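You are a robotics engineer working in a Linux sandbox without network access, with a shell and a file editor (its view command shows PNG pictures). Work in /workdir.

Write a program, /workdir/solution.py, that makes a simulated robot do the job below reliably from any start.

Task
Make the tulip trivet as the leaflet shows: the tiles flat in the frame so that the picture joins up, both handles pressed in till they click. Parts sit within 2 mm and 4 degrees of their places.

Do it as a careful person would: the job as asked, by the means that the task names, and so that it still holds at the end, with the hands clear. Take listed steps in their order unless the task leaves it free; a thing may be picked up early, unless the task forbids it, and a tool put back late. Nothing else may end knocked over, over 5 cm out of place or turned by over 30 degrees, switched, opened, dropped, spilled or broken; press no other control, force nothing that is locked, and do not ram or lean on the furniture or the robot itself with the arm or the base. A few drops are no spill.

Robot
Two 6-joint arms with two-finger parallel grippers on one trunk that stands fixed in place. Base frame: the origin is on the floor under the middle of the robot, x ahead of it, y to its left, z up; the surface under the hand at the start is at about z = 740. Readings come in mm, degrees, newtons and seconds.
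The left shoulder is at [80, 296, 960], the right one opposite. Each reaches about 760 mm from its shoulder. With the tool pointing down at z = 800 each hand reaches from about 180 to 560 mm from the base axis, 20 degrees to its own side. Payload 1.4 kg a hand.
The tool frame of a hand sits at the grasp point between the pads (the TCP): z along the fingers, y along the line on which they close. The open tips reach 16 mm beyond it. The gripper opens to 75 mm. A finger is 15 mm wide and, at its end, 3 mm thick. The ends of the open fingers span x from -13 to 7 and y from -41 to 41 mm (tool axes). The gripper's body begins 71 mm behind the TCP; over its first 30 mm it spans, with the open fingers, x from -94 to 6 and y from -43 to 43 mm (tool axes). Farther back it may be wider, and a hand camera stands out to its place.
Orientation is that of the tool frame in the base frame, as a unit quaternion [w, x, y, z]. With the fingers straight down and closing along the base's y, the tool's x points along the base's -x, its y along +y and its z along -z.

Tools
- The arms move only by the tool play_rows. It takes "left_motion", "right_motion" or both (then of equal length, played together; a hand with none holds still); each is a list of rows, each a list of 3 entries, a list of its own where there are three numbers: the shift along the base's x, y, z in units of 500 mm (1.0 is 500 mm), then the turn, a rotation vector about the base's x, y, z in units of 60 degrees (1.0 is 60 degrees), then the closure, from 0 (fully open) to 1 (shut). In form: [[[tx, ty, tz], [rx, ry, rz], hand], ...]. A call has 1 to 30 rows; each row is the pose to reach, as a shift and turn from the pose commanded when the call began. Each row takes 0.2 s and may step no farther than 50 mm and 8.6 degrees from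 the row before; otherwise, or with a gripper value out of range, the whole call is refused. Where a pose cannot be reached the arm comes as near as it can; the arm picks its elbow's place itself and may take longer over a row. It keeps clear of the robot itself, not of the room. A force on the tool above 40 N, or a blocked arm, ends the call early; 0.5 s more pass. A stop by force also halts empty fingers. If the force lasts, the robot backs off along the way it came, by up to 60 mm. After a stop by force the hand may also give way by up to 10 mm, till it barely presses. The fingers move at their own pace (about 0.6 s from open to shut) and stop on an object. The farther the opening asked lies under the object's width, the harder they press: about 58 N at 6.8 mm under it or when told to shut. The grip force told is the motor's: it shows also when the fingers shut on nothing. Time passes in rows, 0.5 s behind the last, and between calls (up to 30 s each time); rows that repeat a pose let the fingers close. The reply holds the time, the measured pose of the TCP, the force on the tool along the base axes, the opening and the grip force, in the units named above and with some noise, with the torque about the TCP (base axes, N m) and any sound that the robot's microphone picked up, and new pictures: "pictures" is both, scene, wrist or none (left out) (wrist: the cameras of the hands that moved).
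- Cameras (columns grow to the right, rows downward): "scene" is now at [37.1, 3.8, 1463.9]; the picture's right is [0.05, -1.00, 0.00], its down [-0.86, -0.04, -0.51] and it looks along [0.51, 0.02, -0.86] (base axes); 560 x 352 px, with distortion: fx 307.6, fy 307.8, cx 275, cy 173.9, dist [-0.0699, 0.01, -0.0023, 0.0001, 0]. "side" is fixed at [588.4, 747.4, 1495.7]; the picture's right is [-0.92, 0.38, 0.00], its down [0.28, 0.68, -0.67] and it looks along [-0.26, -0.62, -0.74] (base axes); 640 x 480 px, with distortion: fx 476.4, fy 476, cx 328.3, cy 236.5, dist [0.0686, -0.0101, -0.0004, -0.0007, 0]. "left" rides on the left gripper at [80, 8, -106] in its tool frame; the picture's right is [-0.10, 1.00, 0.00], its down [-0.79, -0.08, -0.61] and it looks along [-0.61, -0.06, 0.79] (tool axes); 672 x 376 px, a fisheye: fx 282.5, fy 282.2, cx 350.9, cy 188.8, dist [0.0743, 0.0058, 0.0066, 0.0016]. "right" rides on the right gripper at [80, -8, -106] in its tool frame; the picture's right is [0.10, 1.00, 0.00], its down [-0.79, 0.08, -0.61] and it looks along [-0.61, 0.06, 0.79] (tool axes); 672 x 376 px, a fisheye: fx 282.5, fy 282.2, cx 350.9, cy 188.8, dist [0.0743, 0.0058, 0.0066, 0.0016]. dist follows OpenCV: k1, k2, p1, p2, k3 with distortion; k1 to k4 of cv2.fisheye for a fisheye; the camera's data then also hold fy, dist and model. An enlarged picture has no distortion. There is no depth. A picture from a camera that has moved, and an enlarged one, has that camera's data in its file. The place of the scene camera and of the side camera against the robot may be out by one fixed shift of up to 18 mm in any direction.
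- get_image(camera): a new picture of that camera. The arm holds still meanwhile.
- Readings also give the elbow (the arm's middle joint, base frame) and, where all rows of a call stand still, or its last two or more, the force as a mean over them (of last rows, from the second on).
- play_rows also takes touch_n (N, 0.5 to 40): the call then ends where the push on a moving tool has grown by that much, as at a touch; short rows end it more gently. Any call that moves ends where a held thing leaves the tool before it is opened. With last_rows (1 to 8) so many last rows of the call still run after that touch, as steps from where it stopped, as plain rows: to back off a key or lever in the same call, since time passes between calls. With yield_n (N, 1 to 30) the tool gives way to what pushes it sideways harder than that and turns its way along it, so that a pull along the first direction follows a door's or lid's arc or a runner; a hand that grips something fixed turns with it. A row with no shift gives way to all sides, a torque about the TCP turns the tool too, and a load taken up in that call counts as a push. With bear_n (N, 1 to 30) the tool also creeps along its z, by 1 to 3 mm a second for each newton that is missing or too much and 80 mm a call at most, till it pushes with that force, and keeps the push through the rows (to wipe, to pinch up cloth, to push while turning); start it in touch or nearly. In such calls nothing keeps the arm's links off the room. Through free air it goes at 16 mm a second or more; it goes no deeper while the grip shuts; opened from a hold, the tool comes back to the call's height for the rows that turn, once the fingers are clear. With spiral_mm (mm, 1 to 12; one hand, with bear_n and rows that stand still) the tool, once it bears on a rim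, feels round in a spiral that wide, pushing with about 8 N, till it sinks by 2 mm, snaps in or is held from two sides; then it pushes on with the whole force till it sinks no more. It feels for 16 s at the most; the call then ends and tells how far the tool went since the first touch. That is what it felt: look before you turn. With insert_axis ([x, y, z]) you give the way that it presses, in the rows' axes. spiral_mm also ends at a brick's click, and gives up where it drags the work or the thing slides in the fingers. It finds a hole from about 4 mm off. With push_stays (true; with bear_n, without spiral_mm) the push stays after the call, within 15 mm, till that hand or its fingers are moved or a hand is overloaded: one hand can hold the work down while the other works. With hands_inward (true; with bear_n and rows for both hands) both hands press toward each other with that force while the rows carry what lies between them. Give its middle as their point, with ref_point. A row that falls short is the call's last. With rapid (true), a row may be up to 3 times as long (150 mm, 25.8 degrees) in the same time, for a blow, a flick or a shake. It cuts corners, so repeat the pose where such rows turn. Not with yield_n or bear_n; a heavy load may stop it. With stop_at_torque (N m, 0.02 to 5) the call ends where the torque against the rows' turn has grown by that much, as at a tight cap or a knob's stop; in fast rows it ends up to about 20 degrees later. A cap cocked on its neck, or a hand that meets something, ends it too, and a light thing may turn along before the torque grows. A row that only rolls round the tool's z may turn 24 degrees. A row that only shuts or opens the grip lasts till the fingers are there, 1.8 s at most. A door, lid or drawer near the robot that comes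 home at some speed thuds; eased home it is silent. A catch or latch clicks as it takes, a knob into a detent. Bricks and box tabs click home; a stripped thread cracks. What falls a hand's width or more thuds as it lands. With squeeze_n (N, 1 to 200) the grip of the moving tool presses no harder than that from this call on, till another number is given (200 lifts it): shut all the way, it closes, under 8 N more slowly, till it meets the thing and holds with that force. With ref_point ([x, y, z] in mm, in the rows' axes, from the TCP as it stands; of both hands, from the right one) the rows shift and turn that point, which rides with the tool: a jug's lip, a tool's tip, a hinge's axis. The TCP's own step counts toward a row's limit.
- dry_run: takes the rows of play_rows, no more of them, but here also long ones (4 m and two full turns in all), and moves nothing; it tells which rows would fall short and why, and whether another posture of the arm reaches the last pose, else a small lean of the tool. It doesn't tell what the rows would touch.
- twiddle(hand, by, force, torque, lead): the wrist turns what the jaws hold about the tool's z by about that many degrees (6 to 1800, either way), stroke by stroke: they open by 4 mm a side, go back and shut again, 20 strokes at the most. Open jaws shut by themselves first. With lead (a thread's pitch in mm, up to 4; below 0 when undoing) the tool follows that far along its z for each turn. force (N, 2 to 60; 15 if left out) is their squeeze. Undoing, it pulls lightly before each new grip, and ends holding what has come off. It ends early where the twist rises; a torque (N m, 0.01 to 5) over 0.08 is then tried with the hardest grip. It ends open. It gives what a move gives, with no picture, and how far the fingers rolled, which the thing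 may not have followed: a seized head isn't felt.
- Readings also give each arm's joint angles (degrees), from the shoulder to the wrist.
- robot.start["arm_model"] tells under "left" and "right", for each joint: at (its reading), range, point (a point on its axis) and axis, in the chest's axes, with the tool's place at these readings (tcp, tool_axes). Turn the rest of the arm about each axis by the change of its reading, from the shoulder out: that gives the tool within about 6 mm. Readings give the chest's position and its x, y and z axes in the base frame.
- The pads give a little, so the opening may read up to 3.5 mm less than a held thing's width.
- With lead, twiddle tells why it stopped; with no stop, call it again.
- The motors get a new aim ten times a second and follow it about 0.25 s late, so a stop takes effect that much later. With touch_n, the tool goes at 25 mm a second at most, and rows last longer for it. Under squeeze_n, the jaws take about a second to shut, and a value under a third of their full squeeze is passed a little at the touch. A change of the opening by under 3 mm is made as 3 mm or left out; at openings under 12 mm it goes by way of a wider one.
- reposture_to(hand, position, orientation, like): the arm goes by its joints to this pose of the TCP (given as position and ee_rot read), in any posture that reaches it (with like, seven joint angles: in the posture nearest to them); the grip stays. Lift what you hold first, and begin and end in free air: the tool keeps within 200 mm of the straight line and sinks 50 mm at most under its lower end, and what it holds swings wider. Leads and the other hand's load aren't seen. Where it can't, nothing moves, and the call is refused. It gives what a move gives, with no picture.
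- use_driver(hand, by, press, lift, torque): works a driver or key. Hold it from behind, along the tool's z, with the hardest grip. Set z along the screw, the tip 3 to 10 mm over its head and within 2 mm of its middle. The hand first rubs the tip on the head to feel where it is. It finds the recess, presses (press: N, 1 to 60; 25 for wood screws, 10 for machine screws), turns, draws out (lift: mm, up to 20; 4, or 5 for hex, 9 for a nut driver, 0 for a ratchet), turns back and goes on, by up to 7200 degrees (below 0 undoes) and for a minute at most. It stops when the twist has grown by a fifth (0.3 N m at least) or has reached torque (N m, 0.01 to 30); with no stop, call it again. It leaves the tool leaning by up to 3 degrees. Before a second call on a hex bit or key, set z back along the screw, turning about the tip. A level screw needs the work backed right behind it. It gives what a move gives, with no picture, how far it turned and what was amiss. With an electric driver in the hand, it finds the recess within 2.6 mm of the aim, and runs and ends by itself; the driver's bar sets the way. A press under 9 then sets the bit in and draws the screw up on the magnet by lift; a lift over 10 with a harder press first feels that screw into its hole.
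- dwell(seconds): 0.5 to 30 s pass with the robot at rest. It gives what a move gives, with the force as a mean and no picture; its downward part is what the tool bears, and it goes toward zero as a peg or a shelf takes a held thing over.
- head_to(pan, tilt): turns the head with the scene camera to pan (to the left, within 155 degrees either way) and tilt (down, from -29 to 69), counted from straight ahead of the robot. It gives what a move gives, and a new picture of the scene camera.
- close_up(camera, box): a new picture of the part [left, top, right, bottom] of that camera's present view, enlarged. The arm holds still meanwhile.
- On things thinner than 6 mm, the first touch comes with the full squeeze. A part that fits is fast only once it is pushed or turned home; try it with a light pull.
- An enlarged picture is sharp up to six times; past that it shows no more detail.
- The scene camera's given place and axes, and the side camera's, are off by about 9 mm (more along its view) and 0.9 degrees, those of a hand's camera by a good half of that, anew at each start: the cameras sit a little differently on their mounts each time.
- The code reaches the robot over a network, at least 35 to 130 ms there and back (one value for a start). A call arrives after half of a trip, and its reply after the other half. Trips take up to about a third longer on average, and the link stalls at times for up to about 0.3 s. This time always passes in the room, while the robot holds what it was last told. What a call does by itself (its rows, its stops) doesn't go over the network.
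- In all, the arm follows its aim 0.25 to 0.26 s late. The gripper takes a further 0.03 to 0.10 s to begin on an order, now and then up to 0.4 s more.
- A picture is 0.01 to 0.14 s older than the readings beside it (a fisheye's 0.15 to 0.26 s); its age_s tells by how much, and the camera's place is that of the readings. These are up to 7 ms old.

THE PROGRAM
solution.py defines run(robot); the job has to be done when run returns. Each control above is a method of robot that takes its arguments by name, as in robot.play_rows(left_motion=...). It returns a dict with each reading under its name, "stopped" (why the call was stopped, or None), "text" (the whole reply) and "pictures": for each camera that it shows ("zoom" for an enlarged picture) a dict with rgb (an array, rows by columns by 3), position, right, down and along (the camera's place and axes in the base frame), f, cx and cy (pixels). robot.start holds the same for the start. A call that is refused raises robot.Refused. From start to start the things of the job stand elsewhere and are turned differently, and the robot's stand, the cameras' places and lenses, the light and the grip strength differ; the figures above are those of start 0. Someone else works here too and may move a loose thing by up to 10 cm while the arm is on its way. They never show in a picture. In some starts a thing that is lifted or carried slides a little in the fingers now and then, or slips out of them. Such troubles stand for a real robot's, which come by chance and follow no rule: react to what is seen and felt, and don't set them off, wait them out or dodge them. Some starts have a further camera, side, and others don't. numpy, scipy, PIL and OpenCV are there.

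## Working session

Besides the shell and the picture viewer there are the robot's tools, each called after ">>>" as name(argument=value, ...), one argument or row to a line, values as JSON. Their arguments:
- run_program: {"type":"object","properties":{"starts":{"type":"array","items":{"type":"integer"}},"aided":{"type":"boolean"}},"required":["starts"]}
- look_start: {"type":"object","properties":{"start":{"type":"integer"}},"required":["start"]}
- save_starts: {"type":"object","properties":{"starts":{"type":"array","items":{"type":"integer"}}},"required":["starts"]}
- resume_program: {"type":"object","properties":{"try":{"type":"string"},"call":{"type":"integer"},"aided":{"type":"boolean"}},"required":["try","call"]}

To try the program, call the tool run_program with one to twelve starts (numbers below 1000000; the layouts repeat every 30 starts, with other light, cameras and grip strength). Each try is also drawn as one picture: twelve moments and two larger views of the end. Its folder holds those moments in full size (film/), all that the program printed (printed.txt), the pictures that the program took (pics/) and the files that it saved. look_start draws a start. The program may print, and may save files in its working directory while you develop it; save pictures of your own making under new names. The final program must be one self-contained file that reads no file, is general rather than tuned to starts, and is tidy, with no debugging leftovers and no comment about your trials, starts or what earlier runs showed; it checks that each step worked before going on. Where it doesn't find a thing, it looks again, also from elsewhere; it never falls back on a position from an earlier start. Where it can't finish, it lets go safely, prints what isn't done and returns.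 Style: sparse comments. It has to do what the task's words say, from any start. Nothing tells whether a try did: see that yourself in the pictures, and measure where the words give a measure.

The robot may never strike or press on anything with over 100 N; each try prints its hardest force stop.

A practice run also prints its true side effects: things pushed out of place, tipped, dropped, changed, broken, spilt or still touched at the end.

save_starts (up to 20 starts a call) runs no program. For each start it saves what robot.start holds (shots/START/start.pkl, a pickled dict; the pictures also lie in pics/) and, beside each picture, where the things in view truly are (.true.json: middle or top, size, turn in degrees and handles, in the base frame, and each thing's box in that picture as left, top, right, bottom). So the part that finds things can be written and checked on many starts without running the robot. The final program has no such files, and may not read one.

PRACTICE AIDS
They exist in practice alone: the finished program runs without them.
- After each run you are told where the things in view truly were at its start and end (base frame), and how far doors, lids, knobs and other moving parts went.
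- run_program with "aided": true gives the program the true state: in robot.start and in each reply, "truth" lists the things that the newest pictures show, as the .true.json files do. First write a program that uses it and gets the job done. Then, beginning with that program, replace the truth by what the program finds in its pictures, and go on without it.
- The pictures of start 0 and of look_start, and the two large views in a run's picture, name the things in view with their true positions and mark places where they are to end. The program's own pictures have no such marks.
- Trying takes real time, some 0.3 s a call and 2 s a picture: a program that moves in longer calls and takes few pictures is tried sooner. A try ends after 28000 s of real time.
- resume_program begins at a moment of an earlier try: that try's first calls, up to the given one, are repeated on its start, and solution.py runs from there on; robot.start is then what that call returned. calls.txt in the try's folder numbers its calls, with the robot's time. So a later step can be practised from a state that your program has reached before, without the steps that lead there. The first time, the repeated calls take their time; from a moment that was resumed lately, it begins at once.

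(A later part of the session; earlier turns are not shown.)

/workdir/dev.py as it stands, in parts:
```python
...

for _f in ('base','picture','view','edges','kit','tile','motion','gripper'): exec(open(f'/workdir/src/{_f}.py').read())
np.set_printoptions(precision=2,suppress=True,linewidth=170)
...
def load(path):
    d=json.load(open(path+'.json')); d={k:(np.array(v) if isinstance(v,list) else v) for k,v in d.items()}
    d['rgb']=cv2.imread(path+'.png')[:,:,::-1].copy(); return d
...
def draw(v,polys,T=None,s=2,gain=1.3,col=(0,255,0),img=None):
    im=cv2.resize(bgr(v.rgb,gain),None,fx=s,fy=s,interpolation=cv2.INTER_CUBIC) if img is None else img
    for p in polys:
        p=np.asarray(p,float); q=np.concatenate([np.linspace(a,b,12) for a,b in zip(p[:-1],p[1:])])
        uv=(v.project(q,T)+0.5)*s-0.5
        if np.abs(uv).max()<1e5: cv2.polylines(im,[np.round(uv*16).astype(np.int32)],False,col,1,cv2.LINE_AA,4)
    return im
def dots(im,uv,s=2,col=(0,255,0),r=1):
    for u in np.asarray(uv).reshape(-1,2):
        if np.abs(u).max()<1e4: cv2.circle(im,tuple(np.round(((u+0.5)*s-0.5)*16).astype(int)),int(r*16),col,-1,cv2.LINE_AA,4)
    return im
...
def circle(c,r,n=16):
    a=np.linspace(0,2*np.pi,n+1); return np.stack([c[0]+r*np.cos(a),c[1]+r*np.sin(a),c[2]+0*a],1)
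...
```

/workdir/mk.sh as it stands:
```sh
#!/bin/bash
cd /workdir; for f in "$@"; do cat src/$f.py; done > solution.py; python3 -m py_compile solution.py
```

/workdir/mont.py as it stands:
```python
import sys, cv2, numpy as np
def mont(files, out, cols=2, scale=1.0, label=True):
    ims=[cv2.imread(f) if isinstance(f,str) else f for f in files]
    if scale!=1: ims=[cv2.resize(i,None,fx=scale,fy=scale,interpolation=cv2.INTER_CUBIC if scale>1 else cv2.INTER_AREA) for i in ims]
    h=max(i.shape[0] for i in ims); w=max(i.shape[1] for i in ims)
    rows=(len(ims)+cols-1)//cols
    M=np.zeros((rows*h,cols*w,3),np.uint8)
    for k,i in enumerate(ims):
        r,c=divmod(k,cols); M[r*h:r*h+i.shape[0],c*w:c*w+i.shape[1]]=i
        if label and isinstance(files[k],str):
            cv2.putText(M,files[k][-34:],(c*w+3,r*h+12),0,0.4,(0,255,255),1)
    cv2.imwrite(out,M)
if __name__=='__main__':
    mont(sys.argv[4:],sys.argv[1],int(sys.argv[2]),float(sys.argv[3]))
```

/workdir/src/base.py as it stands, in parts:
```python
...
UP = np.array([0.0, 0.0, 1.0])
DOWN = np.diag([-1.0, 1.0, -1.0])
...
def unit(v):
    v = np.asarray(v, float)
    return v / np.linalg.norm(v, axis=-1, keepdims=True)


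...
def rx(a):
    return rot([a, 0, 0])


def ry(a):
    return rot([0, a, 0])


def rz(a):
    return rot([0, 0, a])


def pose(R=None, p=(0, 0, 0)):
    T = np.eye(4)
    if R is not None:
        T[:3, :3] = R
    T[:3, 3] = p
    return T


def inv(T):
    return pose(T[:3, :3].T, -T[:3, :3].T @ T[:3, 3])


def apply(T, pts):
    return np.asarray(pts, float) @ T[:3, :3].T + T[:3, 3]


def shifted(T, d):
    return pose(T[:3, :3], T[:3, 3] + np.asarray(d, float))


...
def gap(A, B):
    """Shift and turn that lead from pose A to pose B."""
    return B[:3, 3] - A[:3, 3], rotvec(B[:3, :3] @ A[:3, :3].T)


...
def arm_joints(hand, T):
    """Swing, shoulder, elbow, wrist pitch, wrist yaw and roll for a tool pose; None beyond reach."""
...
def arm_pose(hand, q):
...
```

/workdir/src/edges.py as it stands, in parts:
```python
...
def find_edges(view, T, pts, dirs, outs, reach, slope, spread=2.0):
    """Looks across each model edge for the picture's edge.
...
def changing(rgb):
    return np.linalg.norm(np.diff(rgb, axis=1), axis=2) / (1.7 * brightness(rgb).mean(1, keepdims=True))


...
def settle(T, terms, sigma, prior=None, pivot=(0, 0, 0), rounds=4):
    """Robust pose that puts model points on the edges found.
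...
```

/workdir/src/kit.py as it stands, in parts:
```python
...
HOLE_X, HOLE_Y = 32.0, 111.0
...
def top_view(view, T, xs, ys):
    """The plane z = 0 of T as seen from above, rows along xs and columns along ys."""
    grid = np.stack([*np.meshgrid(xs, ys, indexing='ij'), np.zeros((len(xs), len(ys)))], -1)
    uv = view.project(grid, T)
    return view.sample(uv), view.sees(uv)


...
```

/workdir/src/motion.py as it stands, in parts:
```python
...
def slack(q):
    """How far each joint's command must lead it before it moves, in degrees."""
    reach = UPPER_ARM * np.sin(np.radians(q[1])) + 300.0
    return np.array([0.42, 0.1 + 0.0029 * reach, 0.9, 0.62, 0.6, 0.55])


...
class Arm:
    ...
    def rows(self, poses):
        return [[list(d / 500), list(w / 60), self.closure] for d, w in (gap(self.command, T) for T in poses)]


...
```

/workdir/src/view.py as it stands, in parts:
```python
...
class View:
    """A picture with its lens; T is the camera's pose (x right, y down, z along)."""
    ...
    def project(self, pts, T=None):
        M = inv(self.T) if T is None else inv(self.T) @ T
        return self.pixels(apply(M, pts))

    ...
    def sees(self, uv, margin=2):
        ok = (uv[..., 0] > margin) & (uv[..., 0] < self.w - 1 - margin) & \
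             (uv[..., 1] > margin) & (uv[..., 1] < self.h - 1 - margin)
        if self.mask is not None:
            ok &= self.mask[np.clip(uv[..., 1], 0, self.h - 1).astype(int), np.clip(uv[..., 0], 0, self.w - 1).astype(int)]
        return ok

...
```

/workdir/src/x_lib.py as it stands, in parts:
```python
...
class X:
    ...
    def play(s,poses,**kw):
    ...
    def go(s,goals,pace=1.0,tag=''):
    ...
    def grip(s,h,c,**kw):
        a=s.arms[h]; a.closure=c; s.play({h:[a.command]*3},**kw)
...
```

```bash
cd /workdir && cat > src/e7.py <<'EOF'
def run(robot):
    x=X(robot); h='left'; a=x.arms[h]
    park={h:pose(rz(40*s)@DOWN,[215,490*s,1000]) for h,s in (('left',1),('right',-1))}
    q0=np.array([-20,10,100,40,0,0.])
    x.go({'right':park['right'],'left':arm_pose(h,q0)})
    def dry(q):
        qc=arm_joints(h,a.command)
        r=robot.dry_run(left_motion=a.rows([arm_pose(h,qc+(q-qc)*t) for t in np.linspace(0,1,9)[1:]]))
        return r
    r=dry(q0+[0,0,0,10,0,0]); print({k:v for k,v in r.items() if k!='pictures'})
    for j,vals in ((3,(76,79,82,86,-40,-60,-80)),(4,(60,75,85,-60,-75,-85)),(5,(110,116,120,-110,-116,-120)),(2,(30,22,16,150,165)),(0,(-70,-100,80))):
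        for v in vals:
            q=q0.copy(); q[j]=v; print(j,v,dry(q)['text'][:230].replace('\n',' '))
    for q in ([-20,10,100,70,60,90],[-20,10,100,70,-60,90],[-20,10,100,70,60,-90],[-20,10,100,70,-60,-90],[-20,10,100,-30,70,100],[-20,10,100,-30,-70,100],[-20,10,100,75,0,110],[-20,60,25,70,0,0],[-60,-10,150,10,0,0],[-60,0,140,0,0,0]):
        print(q,dry(np.array(q,float))['text'][:230].replace('\n',' '))
    # stops
    T=pose(rz(-20)@DOWN,[290,200,790]); x.go({h:shifted(T,[0,0,60])}); x.go({h:T}); x.grip(h,1.0)
    def show(tag): print(tag,a.read[:3,3],'F',a.force,'lead',arm_joints(h,a.command)-a.q,x.last['stopped'])
    def resync():
        a.command=a.read; x.go({h:T}); show('  back'); print('  err',gap(T,a.read)[0]); a.command=arm_pose(h,a.q+a.heading*slack(a.q)); x.go({h:shifted(T,[0,0,30])}); x.go({h:T}); show('  again')
    show('above')
    x.play({h:[shifted(a.command,[0,0,-5*k]) for k in range(1,15)]},touch_n=8); show('touch'); print(x.last['text'])
    resync()
    for k in range(12):
        x.play({h:[shifted(a.command,[0,0,-4*k]) for k in (1,2,3,3)]}); show('press')
        if x.last['stopped']: print(x.last['text']); break
    resync()
    x.go({h:shifted(T,[0,0,-28])})
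    x.play({h:[a.command]*15},bear_n=25); show('bear'); print(x.last['text'])
    x.play({h:[a.command]*3}); show('after')
    x.go({h:T}); show('back')
EOF
./mk.sh base view edges kit motion x_lib e7
```

```text
(no output)
```

>>> run_program(
  starts=[1],
  aided=true,
)

```text
start 1: the program ran to its end; ended at 43 s after 60 calls; force stops 1, the hardest at 41 N; side effects: none; picture: runs/012_start1/film.png
truly, at the start (base frame, mm): yellow tulip tile middle [590.0, -303.0, 754.0], turned -80.0 degrees; red tulip tile middle [365.0, 158.0, 754.0], turned 113.0 degrees; purple tulip tile middle [526.0, 313.0, 758.0], turned 54.0 degrees; two-leaf tile middle [416.0, -215.0, 758.0], turned -49.0 degrees; stem tile middle [523.0, -230.0, 758.0], turned 180.0 degrees; one-leaf tile middle [542.0, 194.0, 758.0], turned 125.0 degrees; brass handle middle [431.0, 333.0, 759.0], turned 43.0 degrees; brass handle middle [576.0, -380.0, 754.0], turned -7.0 degrees; trivet frame middle [478.0, -20.0, 760.0], turned -90.0 degrees; kit board middle [478.0, -20.0, 752.0], turned -90.0 degrees
truly, at the end (base frame, mm): yellow tulip tile middle [590.0, -303.0, 754.0], turned -80.0 degrees; red tulip tile middle [365.0, 158.0, 754.0], turned 113.0 degrees; purple tulip tile middle [526.0, 313.0, 758.0], turned 54.0 degrees; two-leaf tile middle [416.0, -215.0, 758.0], turned -49.0 degrees; stem tile middle [523.0, -230.0, 758.0], turned 180.0 degrees; one-leaf tile middle [542.0, 194.0, 758.0], turned 125.0 degrees; brass handle middle [431.0, 333.0, 759.0], turned 43.0 degrees; brass handle middle [576.0, -380.0, 754.0], turned -7.0 degrees; kit board middle [478.0, -20.0, 752.0], turned -90.0 degrees; trivet frame middle [478.0, -20.0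, 760.0], turned -90.0 degrees
 N (the readings are from after the stop); the commanded pose is now the measured one
clock: 29.6
left_position: [288.4, 199.2, 753.1]
left_ee_rot: [-0.027, 0.175, 0.984, 0.005]
left_ft_force: [1.0, -0.3, 8.9]
left_wrist_torque: [0.04, 0.06, -0.04]
left_finger_gap: 0.6
left_grip_force: 4.3
left_joint angles: [23.2, 29.7, 0.0, 125.9, 27.5, 89.9, 3.1]
left_elbow: [199.1, 240.9, 1188.9]
right_position: [214.3, -490.9, 1001.9]
right_ee_rot: [0.001, 0.343, 0.939, -0.002]
right_ft_force: [-0.2, 0.1, 0.0]
right_wrist_torque: [0.01, 0.02, 0.01]
right_finger_gap: 74.9
right_grip_force: 0.0
right_joint angles: [-49.4, 3.6, 0.0, 95.9, 80.4, 90.1, -9.2]
right_elbow: [84.0, -327.8, 1223.0]
left joints allow a turn about the tool's z of: [130.0, -120.0]
chest position: [-0.1, -0.1, 960.0]
chest axes: [[1.0, 0.0, 0.0001], [0.0, 1.0, 0.0001], [-0.0001, -0.0001, 1.0]]
head pan, tilt: [10.2, 49.7]
stops so far: 1, the hardest at 41 N
stopped in row 4 (left hand): the force on the tool passed its limit at 41 N (the readings are from after the stop); the commanded pose is now the measured one
  back [283.2 203.9 780.5] F [ 3.8 -2.7 -2.3] lead [ 0.38 -2.69 -0.29  1.91  0.32 -0.59] None
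  err [-6.8  3.9 -9.5]
  again [289.5 200.1 790. ] F [-0.8 -1.2  3.9] lead [ 0.39  1.54  0.51 -0.28  0.66 -0.6 ] None
bear [290.  200.5 751.4] F [-1.2 -1.3 25.1] lead [ 0.22 -1.09  1.08  1.04  0.73 -0.45] None
clock: 40.3
left_position: [290.0, 200.5, 751.4]
left_ee_rot: [-0.005, 0.173, 0.985, 0.0]
left_ft_force: [-1.2, -1.3, 25.1]
left_mean force: [-1.19, -0.86, 20.73]
left_wrist_torque: [0.07, 0.04, 0.02]
left_finger_gap: 0.0
left_grip_force: 0.1
left_joint angles: [22.9, 28.3, 0.0, 128.4, 23.9, 89.9, 2.9]
left_elbow: [194.0, 243.9, 1193.1]
right_position: [214.2, -490.9, 1002.0]
right_ee_rot: [0.001, 0.343, 0.939, -0.002]
right_ft_force: [1.0, -0.2, -0.1]
right_mean force: [0.12, 0.15, 0.02]
right_wrist_torque: [-0.02, 0.0, -0.01]
right_finger_gap: 74.9
right_grip_force: 0.0
right_joint angles: [-49.4, 3.6, 0.0, 95.9, 80.4, 90.1, -9.2]
right_elbow: [84.0, -327.8, 1223.0]
left joints allow a turn about the tool's z of: [130.0, -120.0]
chest position: [-0.3, -0.2, 960.0]
chest axes: [[1.0, 0.0, 0.0002], [0.0, 1.0, 0.0002], [-0.0002, -0.0002, 1.0]]
head pan, tilt: [10.2, 49.7]
stops so far: 1, the hardest at 41 N
after [290.  200.5 751.4] F [-1.9 -0.1 26.8] lead [ 0.22 -1.09  1.08  1.04  0.73 -0.45] None
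back [294.3 197.2 760.5] F [ 2.5  0.4 -2.6] lead [-0.23 -6.83 -1.63  7.41  0.61  0.51] None
```

```bash
cd /workdir && grep -v -E "^(right_|chest|head|left_(elbow|joint|grip|wrist|ee))" runs/012_start1/printed.txt | cut -c1-260 | head -75
```

```text
{'stopped': None, 'text': 'every row is in reach', 'every row is in reach': '', 'truth': [{'name': 'yellow tulip tile', 'centre': [590.0, -303.0, 754.0], 'size': [54.0, 54.0, 10.0], 'yaw': -80.0, 'tilt': 18, 'foot_top_z': [740.0, 769.0]}, {'name': 'red tulip t
3 76 every row is in reach
3 79 every row is in reach
3 82 every row is in reach
3 86 every row is in reach
3 -40 every row is in reach
3 -60 every row is in reach
3 -80 every row is in reach
4 60 every row is in reach
4 75 every row is in reach
4 85 every row is in reach
4 -60 every row is in reach
4 -75 every row is in reach
4 -85 every row is in reach
5 110 every row is in reach
5 116 every row is in reach
5 120 every row is in reach
5 -110 every row is in reach
5 -116 every row is in reach
5 -120 every row is in reach
2 30 every row is in reach
2 22 every row is in reach
2 16 every row is in reach
2 150 left hand would fall short: row 7, 8 (row 7: the arm would meet the robot's body; short by 14.0 mm and 2.0 degrees; no clear posture reaches the last pose from here)
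2 165 left hand would fall short: row 6, 7, 8 (row 6: the arm would meet the robot's body; short by 50.0 mm and 7.0 degrees; no clear posture reaches the last pose from here)
0 -70 every row is in reach
0 -100 left hand would fall short: row 8 (row 8: the arm would meet the robot's body; short by 33.0 mm and 5.0 degrees; no clear posture reaches the last pose from here; it does with the tool turned by [2.0, 13.0, -8.0] degrees about the
0 80 every row is in reach
[-20, 10, 100, 70, 60, 90] every row is in reach
[-20, 10, 100, 70, -60, 90] every row is in reach
[-20, 10, 100, 70, 60, -90] every row is in reach
[-20, 10, 100, 70, -60, -90] every row is in reach
[-20, 10, 100, -30, 70, 100] every row is in reach
[-20, 10, 100, -30, -70, 100] every row is in reach
[-20, 10, 100, 75, 0, 110] every row is in reach
[-20, 60, 25, 70, 0, 0] every row is in reach
[-60, -10, 150, 10, 0, 0] left hand would fall short: row 8 (row 8: the arm would meet the robot's body; short by 21.0 mm and 3.0 degrees; no clear posture reaches the last pose from here)
[-60, 0, 140, 0, 0, 0] every row is in reach
above [287.3 201.  787.5] F [-0.3  0.5  2.7] lead [-0.26  1.08  0.28 -0.12  0.43 -0.44] None
STOP stopped in row 10 (left hand): the force on the tool changed by as much as was asked; the commanded pose now lies on the row's line, as far along as the tool got
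touch [287.2 201.3 755.6] F [ 0.5 -0.3  3.5] lead [-0.29  8.74  0.82 -8.68  0.39 -0.41] stopped in row 10 (left hand): the force on the tool changed by as much as was asked; the commanded pose now lies on the row's line, as far along as the tool got
clock: 14.6
left_position: [287.2, 201.3, 755.6]
left_ft_force: [0.5, -0.3, 3.5]
left_finger_gap: 0.0
left joints allow a turn about the tool's z of: [130.0, -120.0]
stopped in row 10 (left hand): the force on the tool changed by as much as was asked; the commanded pose now lies on the row's line, as far along as the tool got
  back [290.8 200.6 789.4] F [-0.8 -0.5 -2.9] lead [ 0.22 -1.24 -1.04  0.98 -0.65  0.34] None
  err [ 0.8  0.6 -0.6]
  again [287.8 200.8 787.6] F [ 0.5 -0.6  2.1] lead [ 0.47  0.54  1.   -0.85  0.56  0.53] None
press [288.1 200.5 775.6] F [-0.4 -0.3  2. ] lead [ 0.5   0.55  1.04 -0.9   0.56  0.5 ] None
press [288.2 200.6 763.7] F [ 0.7 -0.1  1.6] lead [ 0.49  0.71  0.88 -0.79  0.53  0.51] None
press [287.9 200.6 754. ] F [-1.3 -0.3  7.4] lead [ 0.5   1.17  0.94 -1.42  0.56  0.5 ] None
press [288.3 200.6 752.8] F [-1.4  1.2 17.3] lead [ 0.47  3.29  1.22 -3.82  0.56  0.53] None
press [288.1 200.5 750.9] F [-1.   0.2 26.4] lead [ 0.51  4.7   2.23 -7.18  0.54  0.49] None
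press [285.5 201.2 747. ] F [ 1.   0.  33.7] lead [  0.55   5.89   2.75 -10.18   0.6    0.47] None
STOP stopped in row 4 (left hand): the force on the tool passed its limit at 41 N (the readings are from after the stop); the commanded pose is now the measured one
press [288.4 199.2 753.1] F [ 1.  -0.3  8.9] lead [  0.63   9.07   3.73 -14.42   0.74   0.51] stopped in row 4 (left hand): the force on the tool passed its limit at 41 N (the readings are from after the stop); the commanded pose is now the measured one
clock: 29.6
left_position: [288.4, 199.2, 753.1]
left_ft_force: [1.0, -0.3, 8.9]
left_finger_gap: 0.6
left joints allow a turn about the tool's z of: [130.0, -120.0]
stops so far: 1, the hardest at 41 N
stopped in row 4 (left hand): the force on the tool passed its limit at 41 N (the readings are from after the stop); the commanded pose is now the measured one
  back [283.2 203.9 780.5] F [ 3.8 -2.7 -2.3] lead [ 0.38 -2.69 -0.29  1.91  0.32 -0.59] None
  err [-6.8  3.9 -9.5]
  again [289.5 200.1 790. ] F [-0.8 -1.2  3.9] lead [ 0.39  1.54  0.51 -0.28  0.66 -0.6 ] None
bear [290.  200.5 751.4] F [-1.2 -1.3 25.1] lead [ 0.22 -1.09  1.08  1.04  0.73 -0.45] None
clock: 40.3
left_position: [290.0, 200.5, 751.4]
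left_ft_force: [-1.2, -1.3, 25.1]
left_mean force: [-1.19, -0.86, 20.73]
left_finger_gap: 0.0
left joints allow a turn about the tool's z of: [130.0, -120.0]
```

```bash
cd /workdir && df -h /workdir /tmp | cat; cat > src/handle.py <<'EOF'


# ---------------------------------------------------------------- seeing handles
# Handle axes: origin in the middle of the bar, x along it, z away from the pins.

TUBE, BEND, COLLAR, COLLAR_Z, PIN, PIN_Z = 4.0, 10.0, 7.0, -28.0, 2.3, -37.0


def handle_spine():
    """Points along the middle of the tube and the pins, their tangents and radii."""
    a = np.radians(np.arange(7.5, 90, 15))
    half = [([x, 0, 0], [1, 0, 0], TUBE) for x in np.arange(1.0, HOLE_X - BEND, 2.0)]
    half += [([HOLE_X - BEND + BEND * s, 0, BEND * (c - 1)], [c, 0, -s], TUBE) for s, c in zip(np.sin(a), np.cos(a))]
    half += [([HOLE_X, 0, z], [0, 0, -1], TUBE) for z in np.arange(-BEND - 1, COLLAR_Z + 5, -2.0)]
    half += [([HOLE_X, 0, z], [0, 0, -1], PIN) for z in np.arange(COLLAR_Z - 2, PIN_Z + 1, -1.5)]
    c, t, r = (np.array(v, float) for v in zip(*half))
    return np.concatenate([c, c * [-1, 1, 1]]), np.concatenate([t, t * [-1, 1, 1]]), np.tile(r, 2)


SPINE, SPINE_DIR, SPINE_RADIUS = handle_spine()
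COLLARS = np.array([[HOLE_X, 0, COLLAR_Z + 0.8], [-HOLE_X, 0, COLLAR_Z + 0.8]])
PIN_TIPS = np.array([[HOLE_X, 0, PIN_Z], [-HOLE_X, 0, PIN_Z]])
HANDLE_MIDDLE = np.array([0.0, 0.0, -16.5])


def handle_outline(eye):
    sight = unit(SPINE - eye)
    side = unit(np.cross(SPINE_DIR, sight)) * (np.abs((SPINE_DIR * sight).sum(1, keepdims=True)) < 0.9)
    parts = [(SPINE + s * side * SPINE_RADIUS[:, None], SPINE_DIR, s * side) for s in (1, -1)]
    a = np.radians(np.arange(0, 360, 20))
    ring = np.stack([np.cos(a), np.sin(a), 0 * a], 1)
    for c, tip in zip(COLLARS, PIN_TIPS):
        s = unit(c - eye)
        round_ = ring if abs(s[2]) > 0.6 else ring[np.abs(ring @ s) < 0.2 + abs(s[2])]
        lip = np.sign(-(round_ @ s) * s[2])[:, None] * UP * 0.6 * (abs(s[2]) > 0.3)
        parts.append((c + COLLAR * round_ + lip, np.cross(UP, round_) if abs(s[2]) > 0.3 else np.tile(UP, (len(round_), 1)), round_))
        if abs(s[2]) < 0.9:
            across = unit(np.cross(UP, s))
            end = tip + np.outer([-0.5, 0, 0.5], across) + 0.6 * PIN * np.sign(-s[2]) * -np.cross(across, UP) * min(1, 3 * abs(s[2]))
            parts.append((end, np.tile(across, (3, 1)), np.tile(-UP, (3, 1))))
    pts, dirs, outs = (np.concatenate(v) for v in zip(*parts))
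    rays = unit(pts + 0.5 * outs - eye)
    clear = (np.linalg.norm(np.cross(rays[:, None], SPINE - eye), axis=2) > SPINE_RADIUS).all(1)
    for c in COLLARS:
        hit = eye + rays * ((c[2] - eye[2]) / np.where(np.abs(rays[:, 2:]) < 1e-6, 1e-6, rays[:, 2:]))
        clear &= np.linalg.norm(hit - c, axis=1) > COLLAR
    clear &= np.linalg.norm(outs, axis=1) > 0.5
    return pts[clear], dirs[clear], outs[clear]


def brassiness(rgb):
    r, g, b = np.moveaxis(np.log(rgb + 6.0), -1, 0)
    return 0.3 * r + 0.7 * g - b - 1.5 * np.maximum(g - r + 0.1, 0)


def off_brass(rgb):
    tint = -np.diff(cv2.GaussianBlur(brassiness(rgb), (7, 1), 1.0), axis=1)
    return tint if rgb.shape[1] > 22 else np.sqrt(np.maximum(tint, 0) * changing(rgb))


def fit_handle(views, T, reaches=(4.0, 2.5, 1.5, 1.0, 0.7), sure=(10.0, 20.0)):
    """Refines a handle's pose on its outline (reaches in mm); gives the pose and the share of the outline found."""
    start, share = T, 0.0
    for reach in reaches:
        terms, scales = [], []
        for view in views:
            eye = apply(inv(T), view.T[:3, 3])
            pts, dirs, outs = handle_outline(eye)
            seen = view.sees(view.project(pts, T))
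            if seen.sum() > 5:
                scale = view.f[0] / np.linalg.norm(eye - HANDLE_MIDDLE)
                uv, nor, strength = find_edges(view, T, pts[seen], dirs[seen], outs[seen], max(1.5, reach * scale), off_brass, 0.6 * scale)
                terms.append((view, pts[seen], uv, nor / scale, np.clip(strength / 0.04 - 0.3, 0, 1)))
        if not terms:
            return start, 0.0
        T, misfit, _ = settle(T, terms, max(0.3, reach / 3), (start, *sure), HANDLE_MIDDLE, 3)
        share = np.mean(np.concatenate([t[4] for t in terms]) * (np.abs(misfit) < 0.6))
    return T, share


LIES = [rx(90), rx(65), rx(118), ry(20) @ rx(90), ry(-20) @ rx(90), np.eye(3)]


def match_handle(view, point, radius, count=5):
    """The likeliest rough poses of a handle whose middle is near a point."""
    step, half = 1.5, 34
    xs = np.arange(-half - int(radius / step), half + int(radius / step) + 1) * step
    rgb, seen = top_view(view, pose(None, point), xs, xs)
    brass = brassiness(cv2.GaussianBlur(rgb, (0, 0), 0.7))
    if seen.mean() < 0.2:
        return []
    brass = cv2.morphologyEx(np.where(seen, brass, np.median(brass[seen])), cv2.MORPH_TOPHAT, np.ones((13, 13), np.uint8))
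    brass = np.clip(brass, 0, 0.7).astype(np.float32)
    sight = point - view.T[:3, 3]
    found = []
    for lie in LIES:
        for yaw in range(0, 180 if lie is LIES[-1] else 360, 10):
            R = rz(yaw) @ lie
            spine = (SPINE - HANDLE_MIDDLE) @ R.T
            at = (spine[:, :2] - spine[:, 2:] * sight[:2] / sight[2]) / step + half
            pattern = np.zeros((2 * half + 1,) * 2, np.float32)
            for (i, j), r in zip(at, SPINE_RADIUS):
                cv2.circle(pattern, (int(j * 4), int(i * 4)), int(r / step * 4), 1.0, -1, cv2.LINE_8, 2)
            near = cv2.dilate(pattern, np.ones((7, 7), np.uint8)) - pattern
            match = cv2.matchTemplate(brass, pattern / pattern.sum() - 0.7 * near / near.sum(), cv2.TM_CCORR)
            _, score, _, (j, i) = cv2.minMaxLoc(match)
            found.append((score, pose(R, point + [xs[i + half], xs[j + half], 0] - R @ HANDLE_MIDDLE)))
    found.sort(key=lambda f: -f[0])
    return found[:count]
EOF
sed -i "s/'motion','gripper')/'motion','gripper','handle')/" dev.py
cat > t_h0.py <<'EOF'
exec(open('dev.py').read())
L=pickle.load(open('runs/006_start0/log.pkl','rb'))
ims=[]
for k,p in ((11,[444,399,773]),(13,[444,430,760]),(15,[458,-298,756])):
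    v=View(L[k]['pic']); t0=time.time()
    F=match_handle(v,np.array(p,float),45); t1=time.time()
    R=[fit_handle([v],T,sure=(20.,20.)) for _,T in F]; print([round(f[0],2) for f in F],[round(r[1],2) for r in R],t1-t0,time.time()-t1)
    T,q=max(R,key=lambda r:r[1]); T,q=fit_handle([v],T,sure=(20.,20.)); print(q,apply(T,HANDLE_MIDDLE),T[:3,:3].round(2).tolist())
    im=draw(v,[],s=2,gain=1.8); uv=v.project(handle_outline(apply(inv(T),v.T[:3,3]))[0],T); dots(im,uv,2,r=1.5)
    c=(uv.mean(0)*2).astype(int); ims.append(im[max(0,c[1]-330):c[1]+330,max(0,c[0]-380):c[0]+380])
    ims.append(cv2.resize(cv2.cvtColor(np.clip(brassiness(v.rgb)*150,0,255).astype(np.uint8),cv2.COLOR_GRAY2BGR),None,fx=2,fy=2)[max(0,c[1]-330):c[1]+330,max(0,c[0]-380):c[0]+380])
mont(ims[::2]+ims[1::2],'v/a.png',3,0.75)
EOF
python3 t_h0.py
```

```text
Filesystem      Size  Used Avail Use% Mounted on
/dev/vda        252G  2.2G   79G   3% /
/dev/vda        252G  2.2G   79G   3% /
[0.37, 0.35, 0.34, 0.32, 0.32] [np.float32(0.93), np.float32(0.72), np.float32(0.52), np.float32(0.55), np.float32(0.54)] 0.18638920783996582 0.07355546951293945
0.9332554 [441.19 408.07 772.75] [[1.0, 0.0, -0.08], [-0.01, 1.0, -0.02], [0.08, 0.02, 1.0]]
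[0.36, 0.35, 0.34, 0.34, 0.34] [np.float32(0.45), np.float32(0.71), np.float32(0.63), np.float32(0.42), np.float32(0.42)] 0.1705324649810791 0.07080912590026855
0.76303196 [449.21 457.81 770.6 ] [[-0.98, -0.13, -0.18], [-0.18, 0.03, 0.98], [-0.12, 0.99, -0.05]]
[0.47, 0.47, 0.45, 0.42, 0.42] [np.float32(0.8), np.float32(0.81), np.float32(0.69), np.float32(0.7), np.float32(0.8)] 0.19390201568603516 0.06861495971679688
0.8026776 [ 458.38 -289.17  753.32] [[-0.85, 0.01, 0.52], [0.52, -0.12, 0.85], [0.08, 0.99, 0.1]]
```

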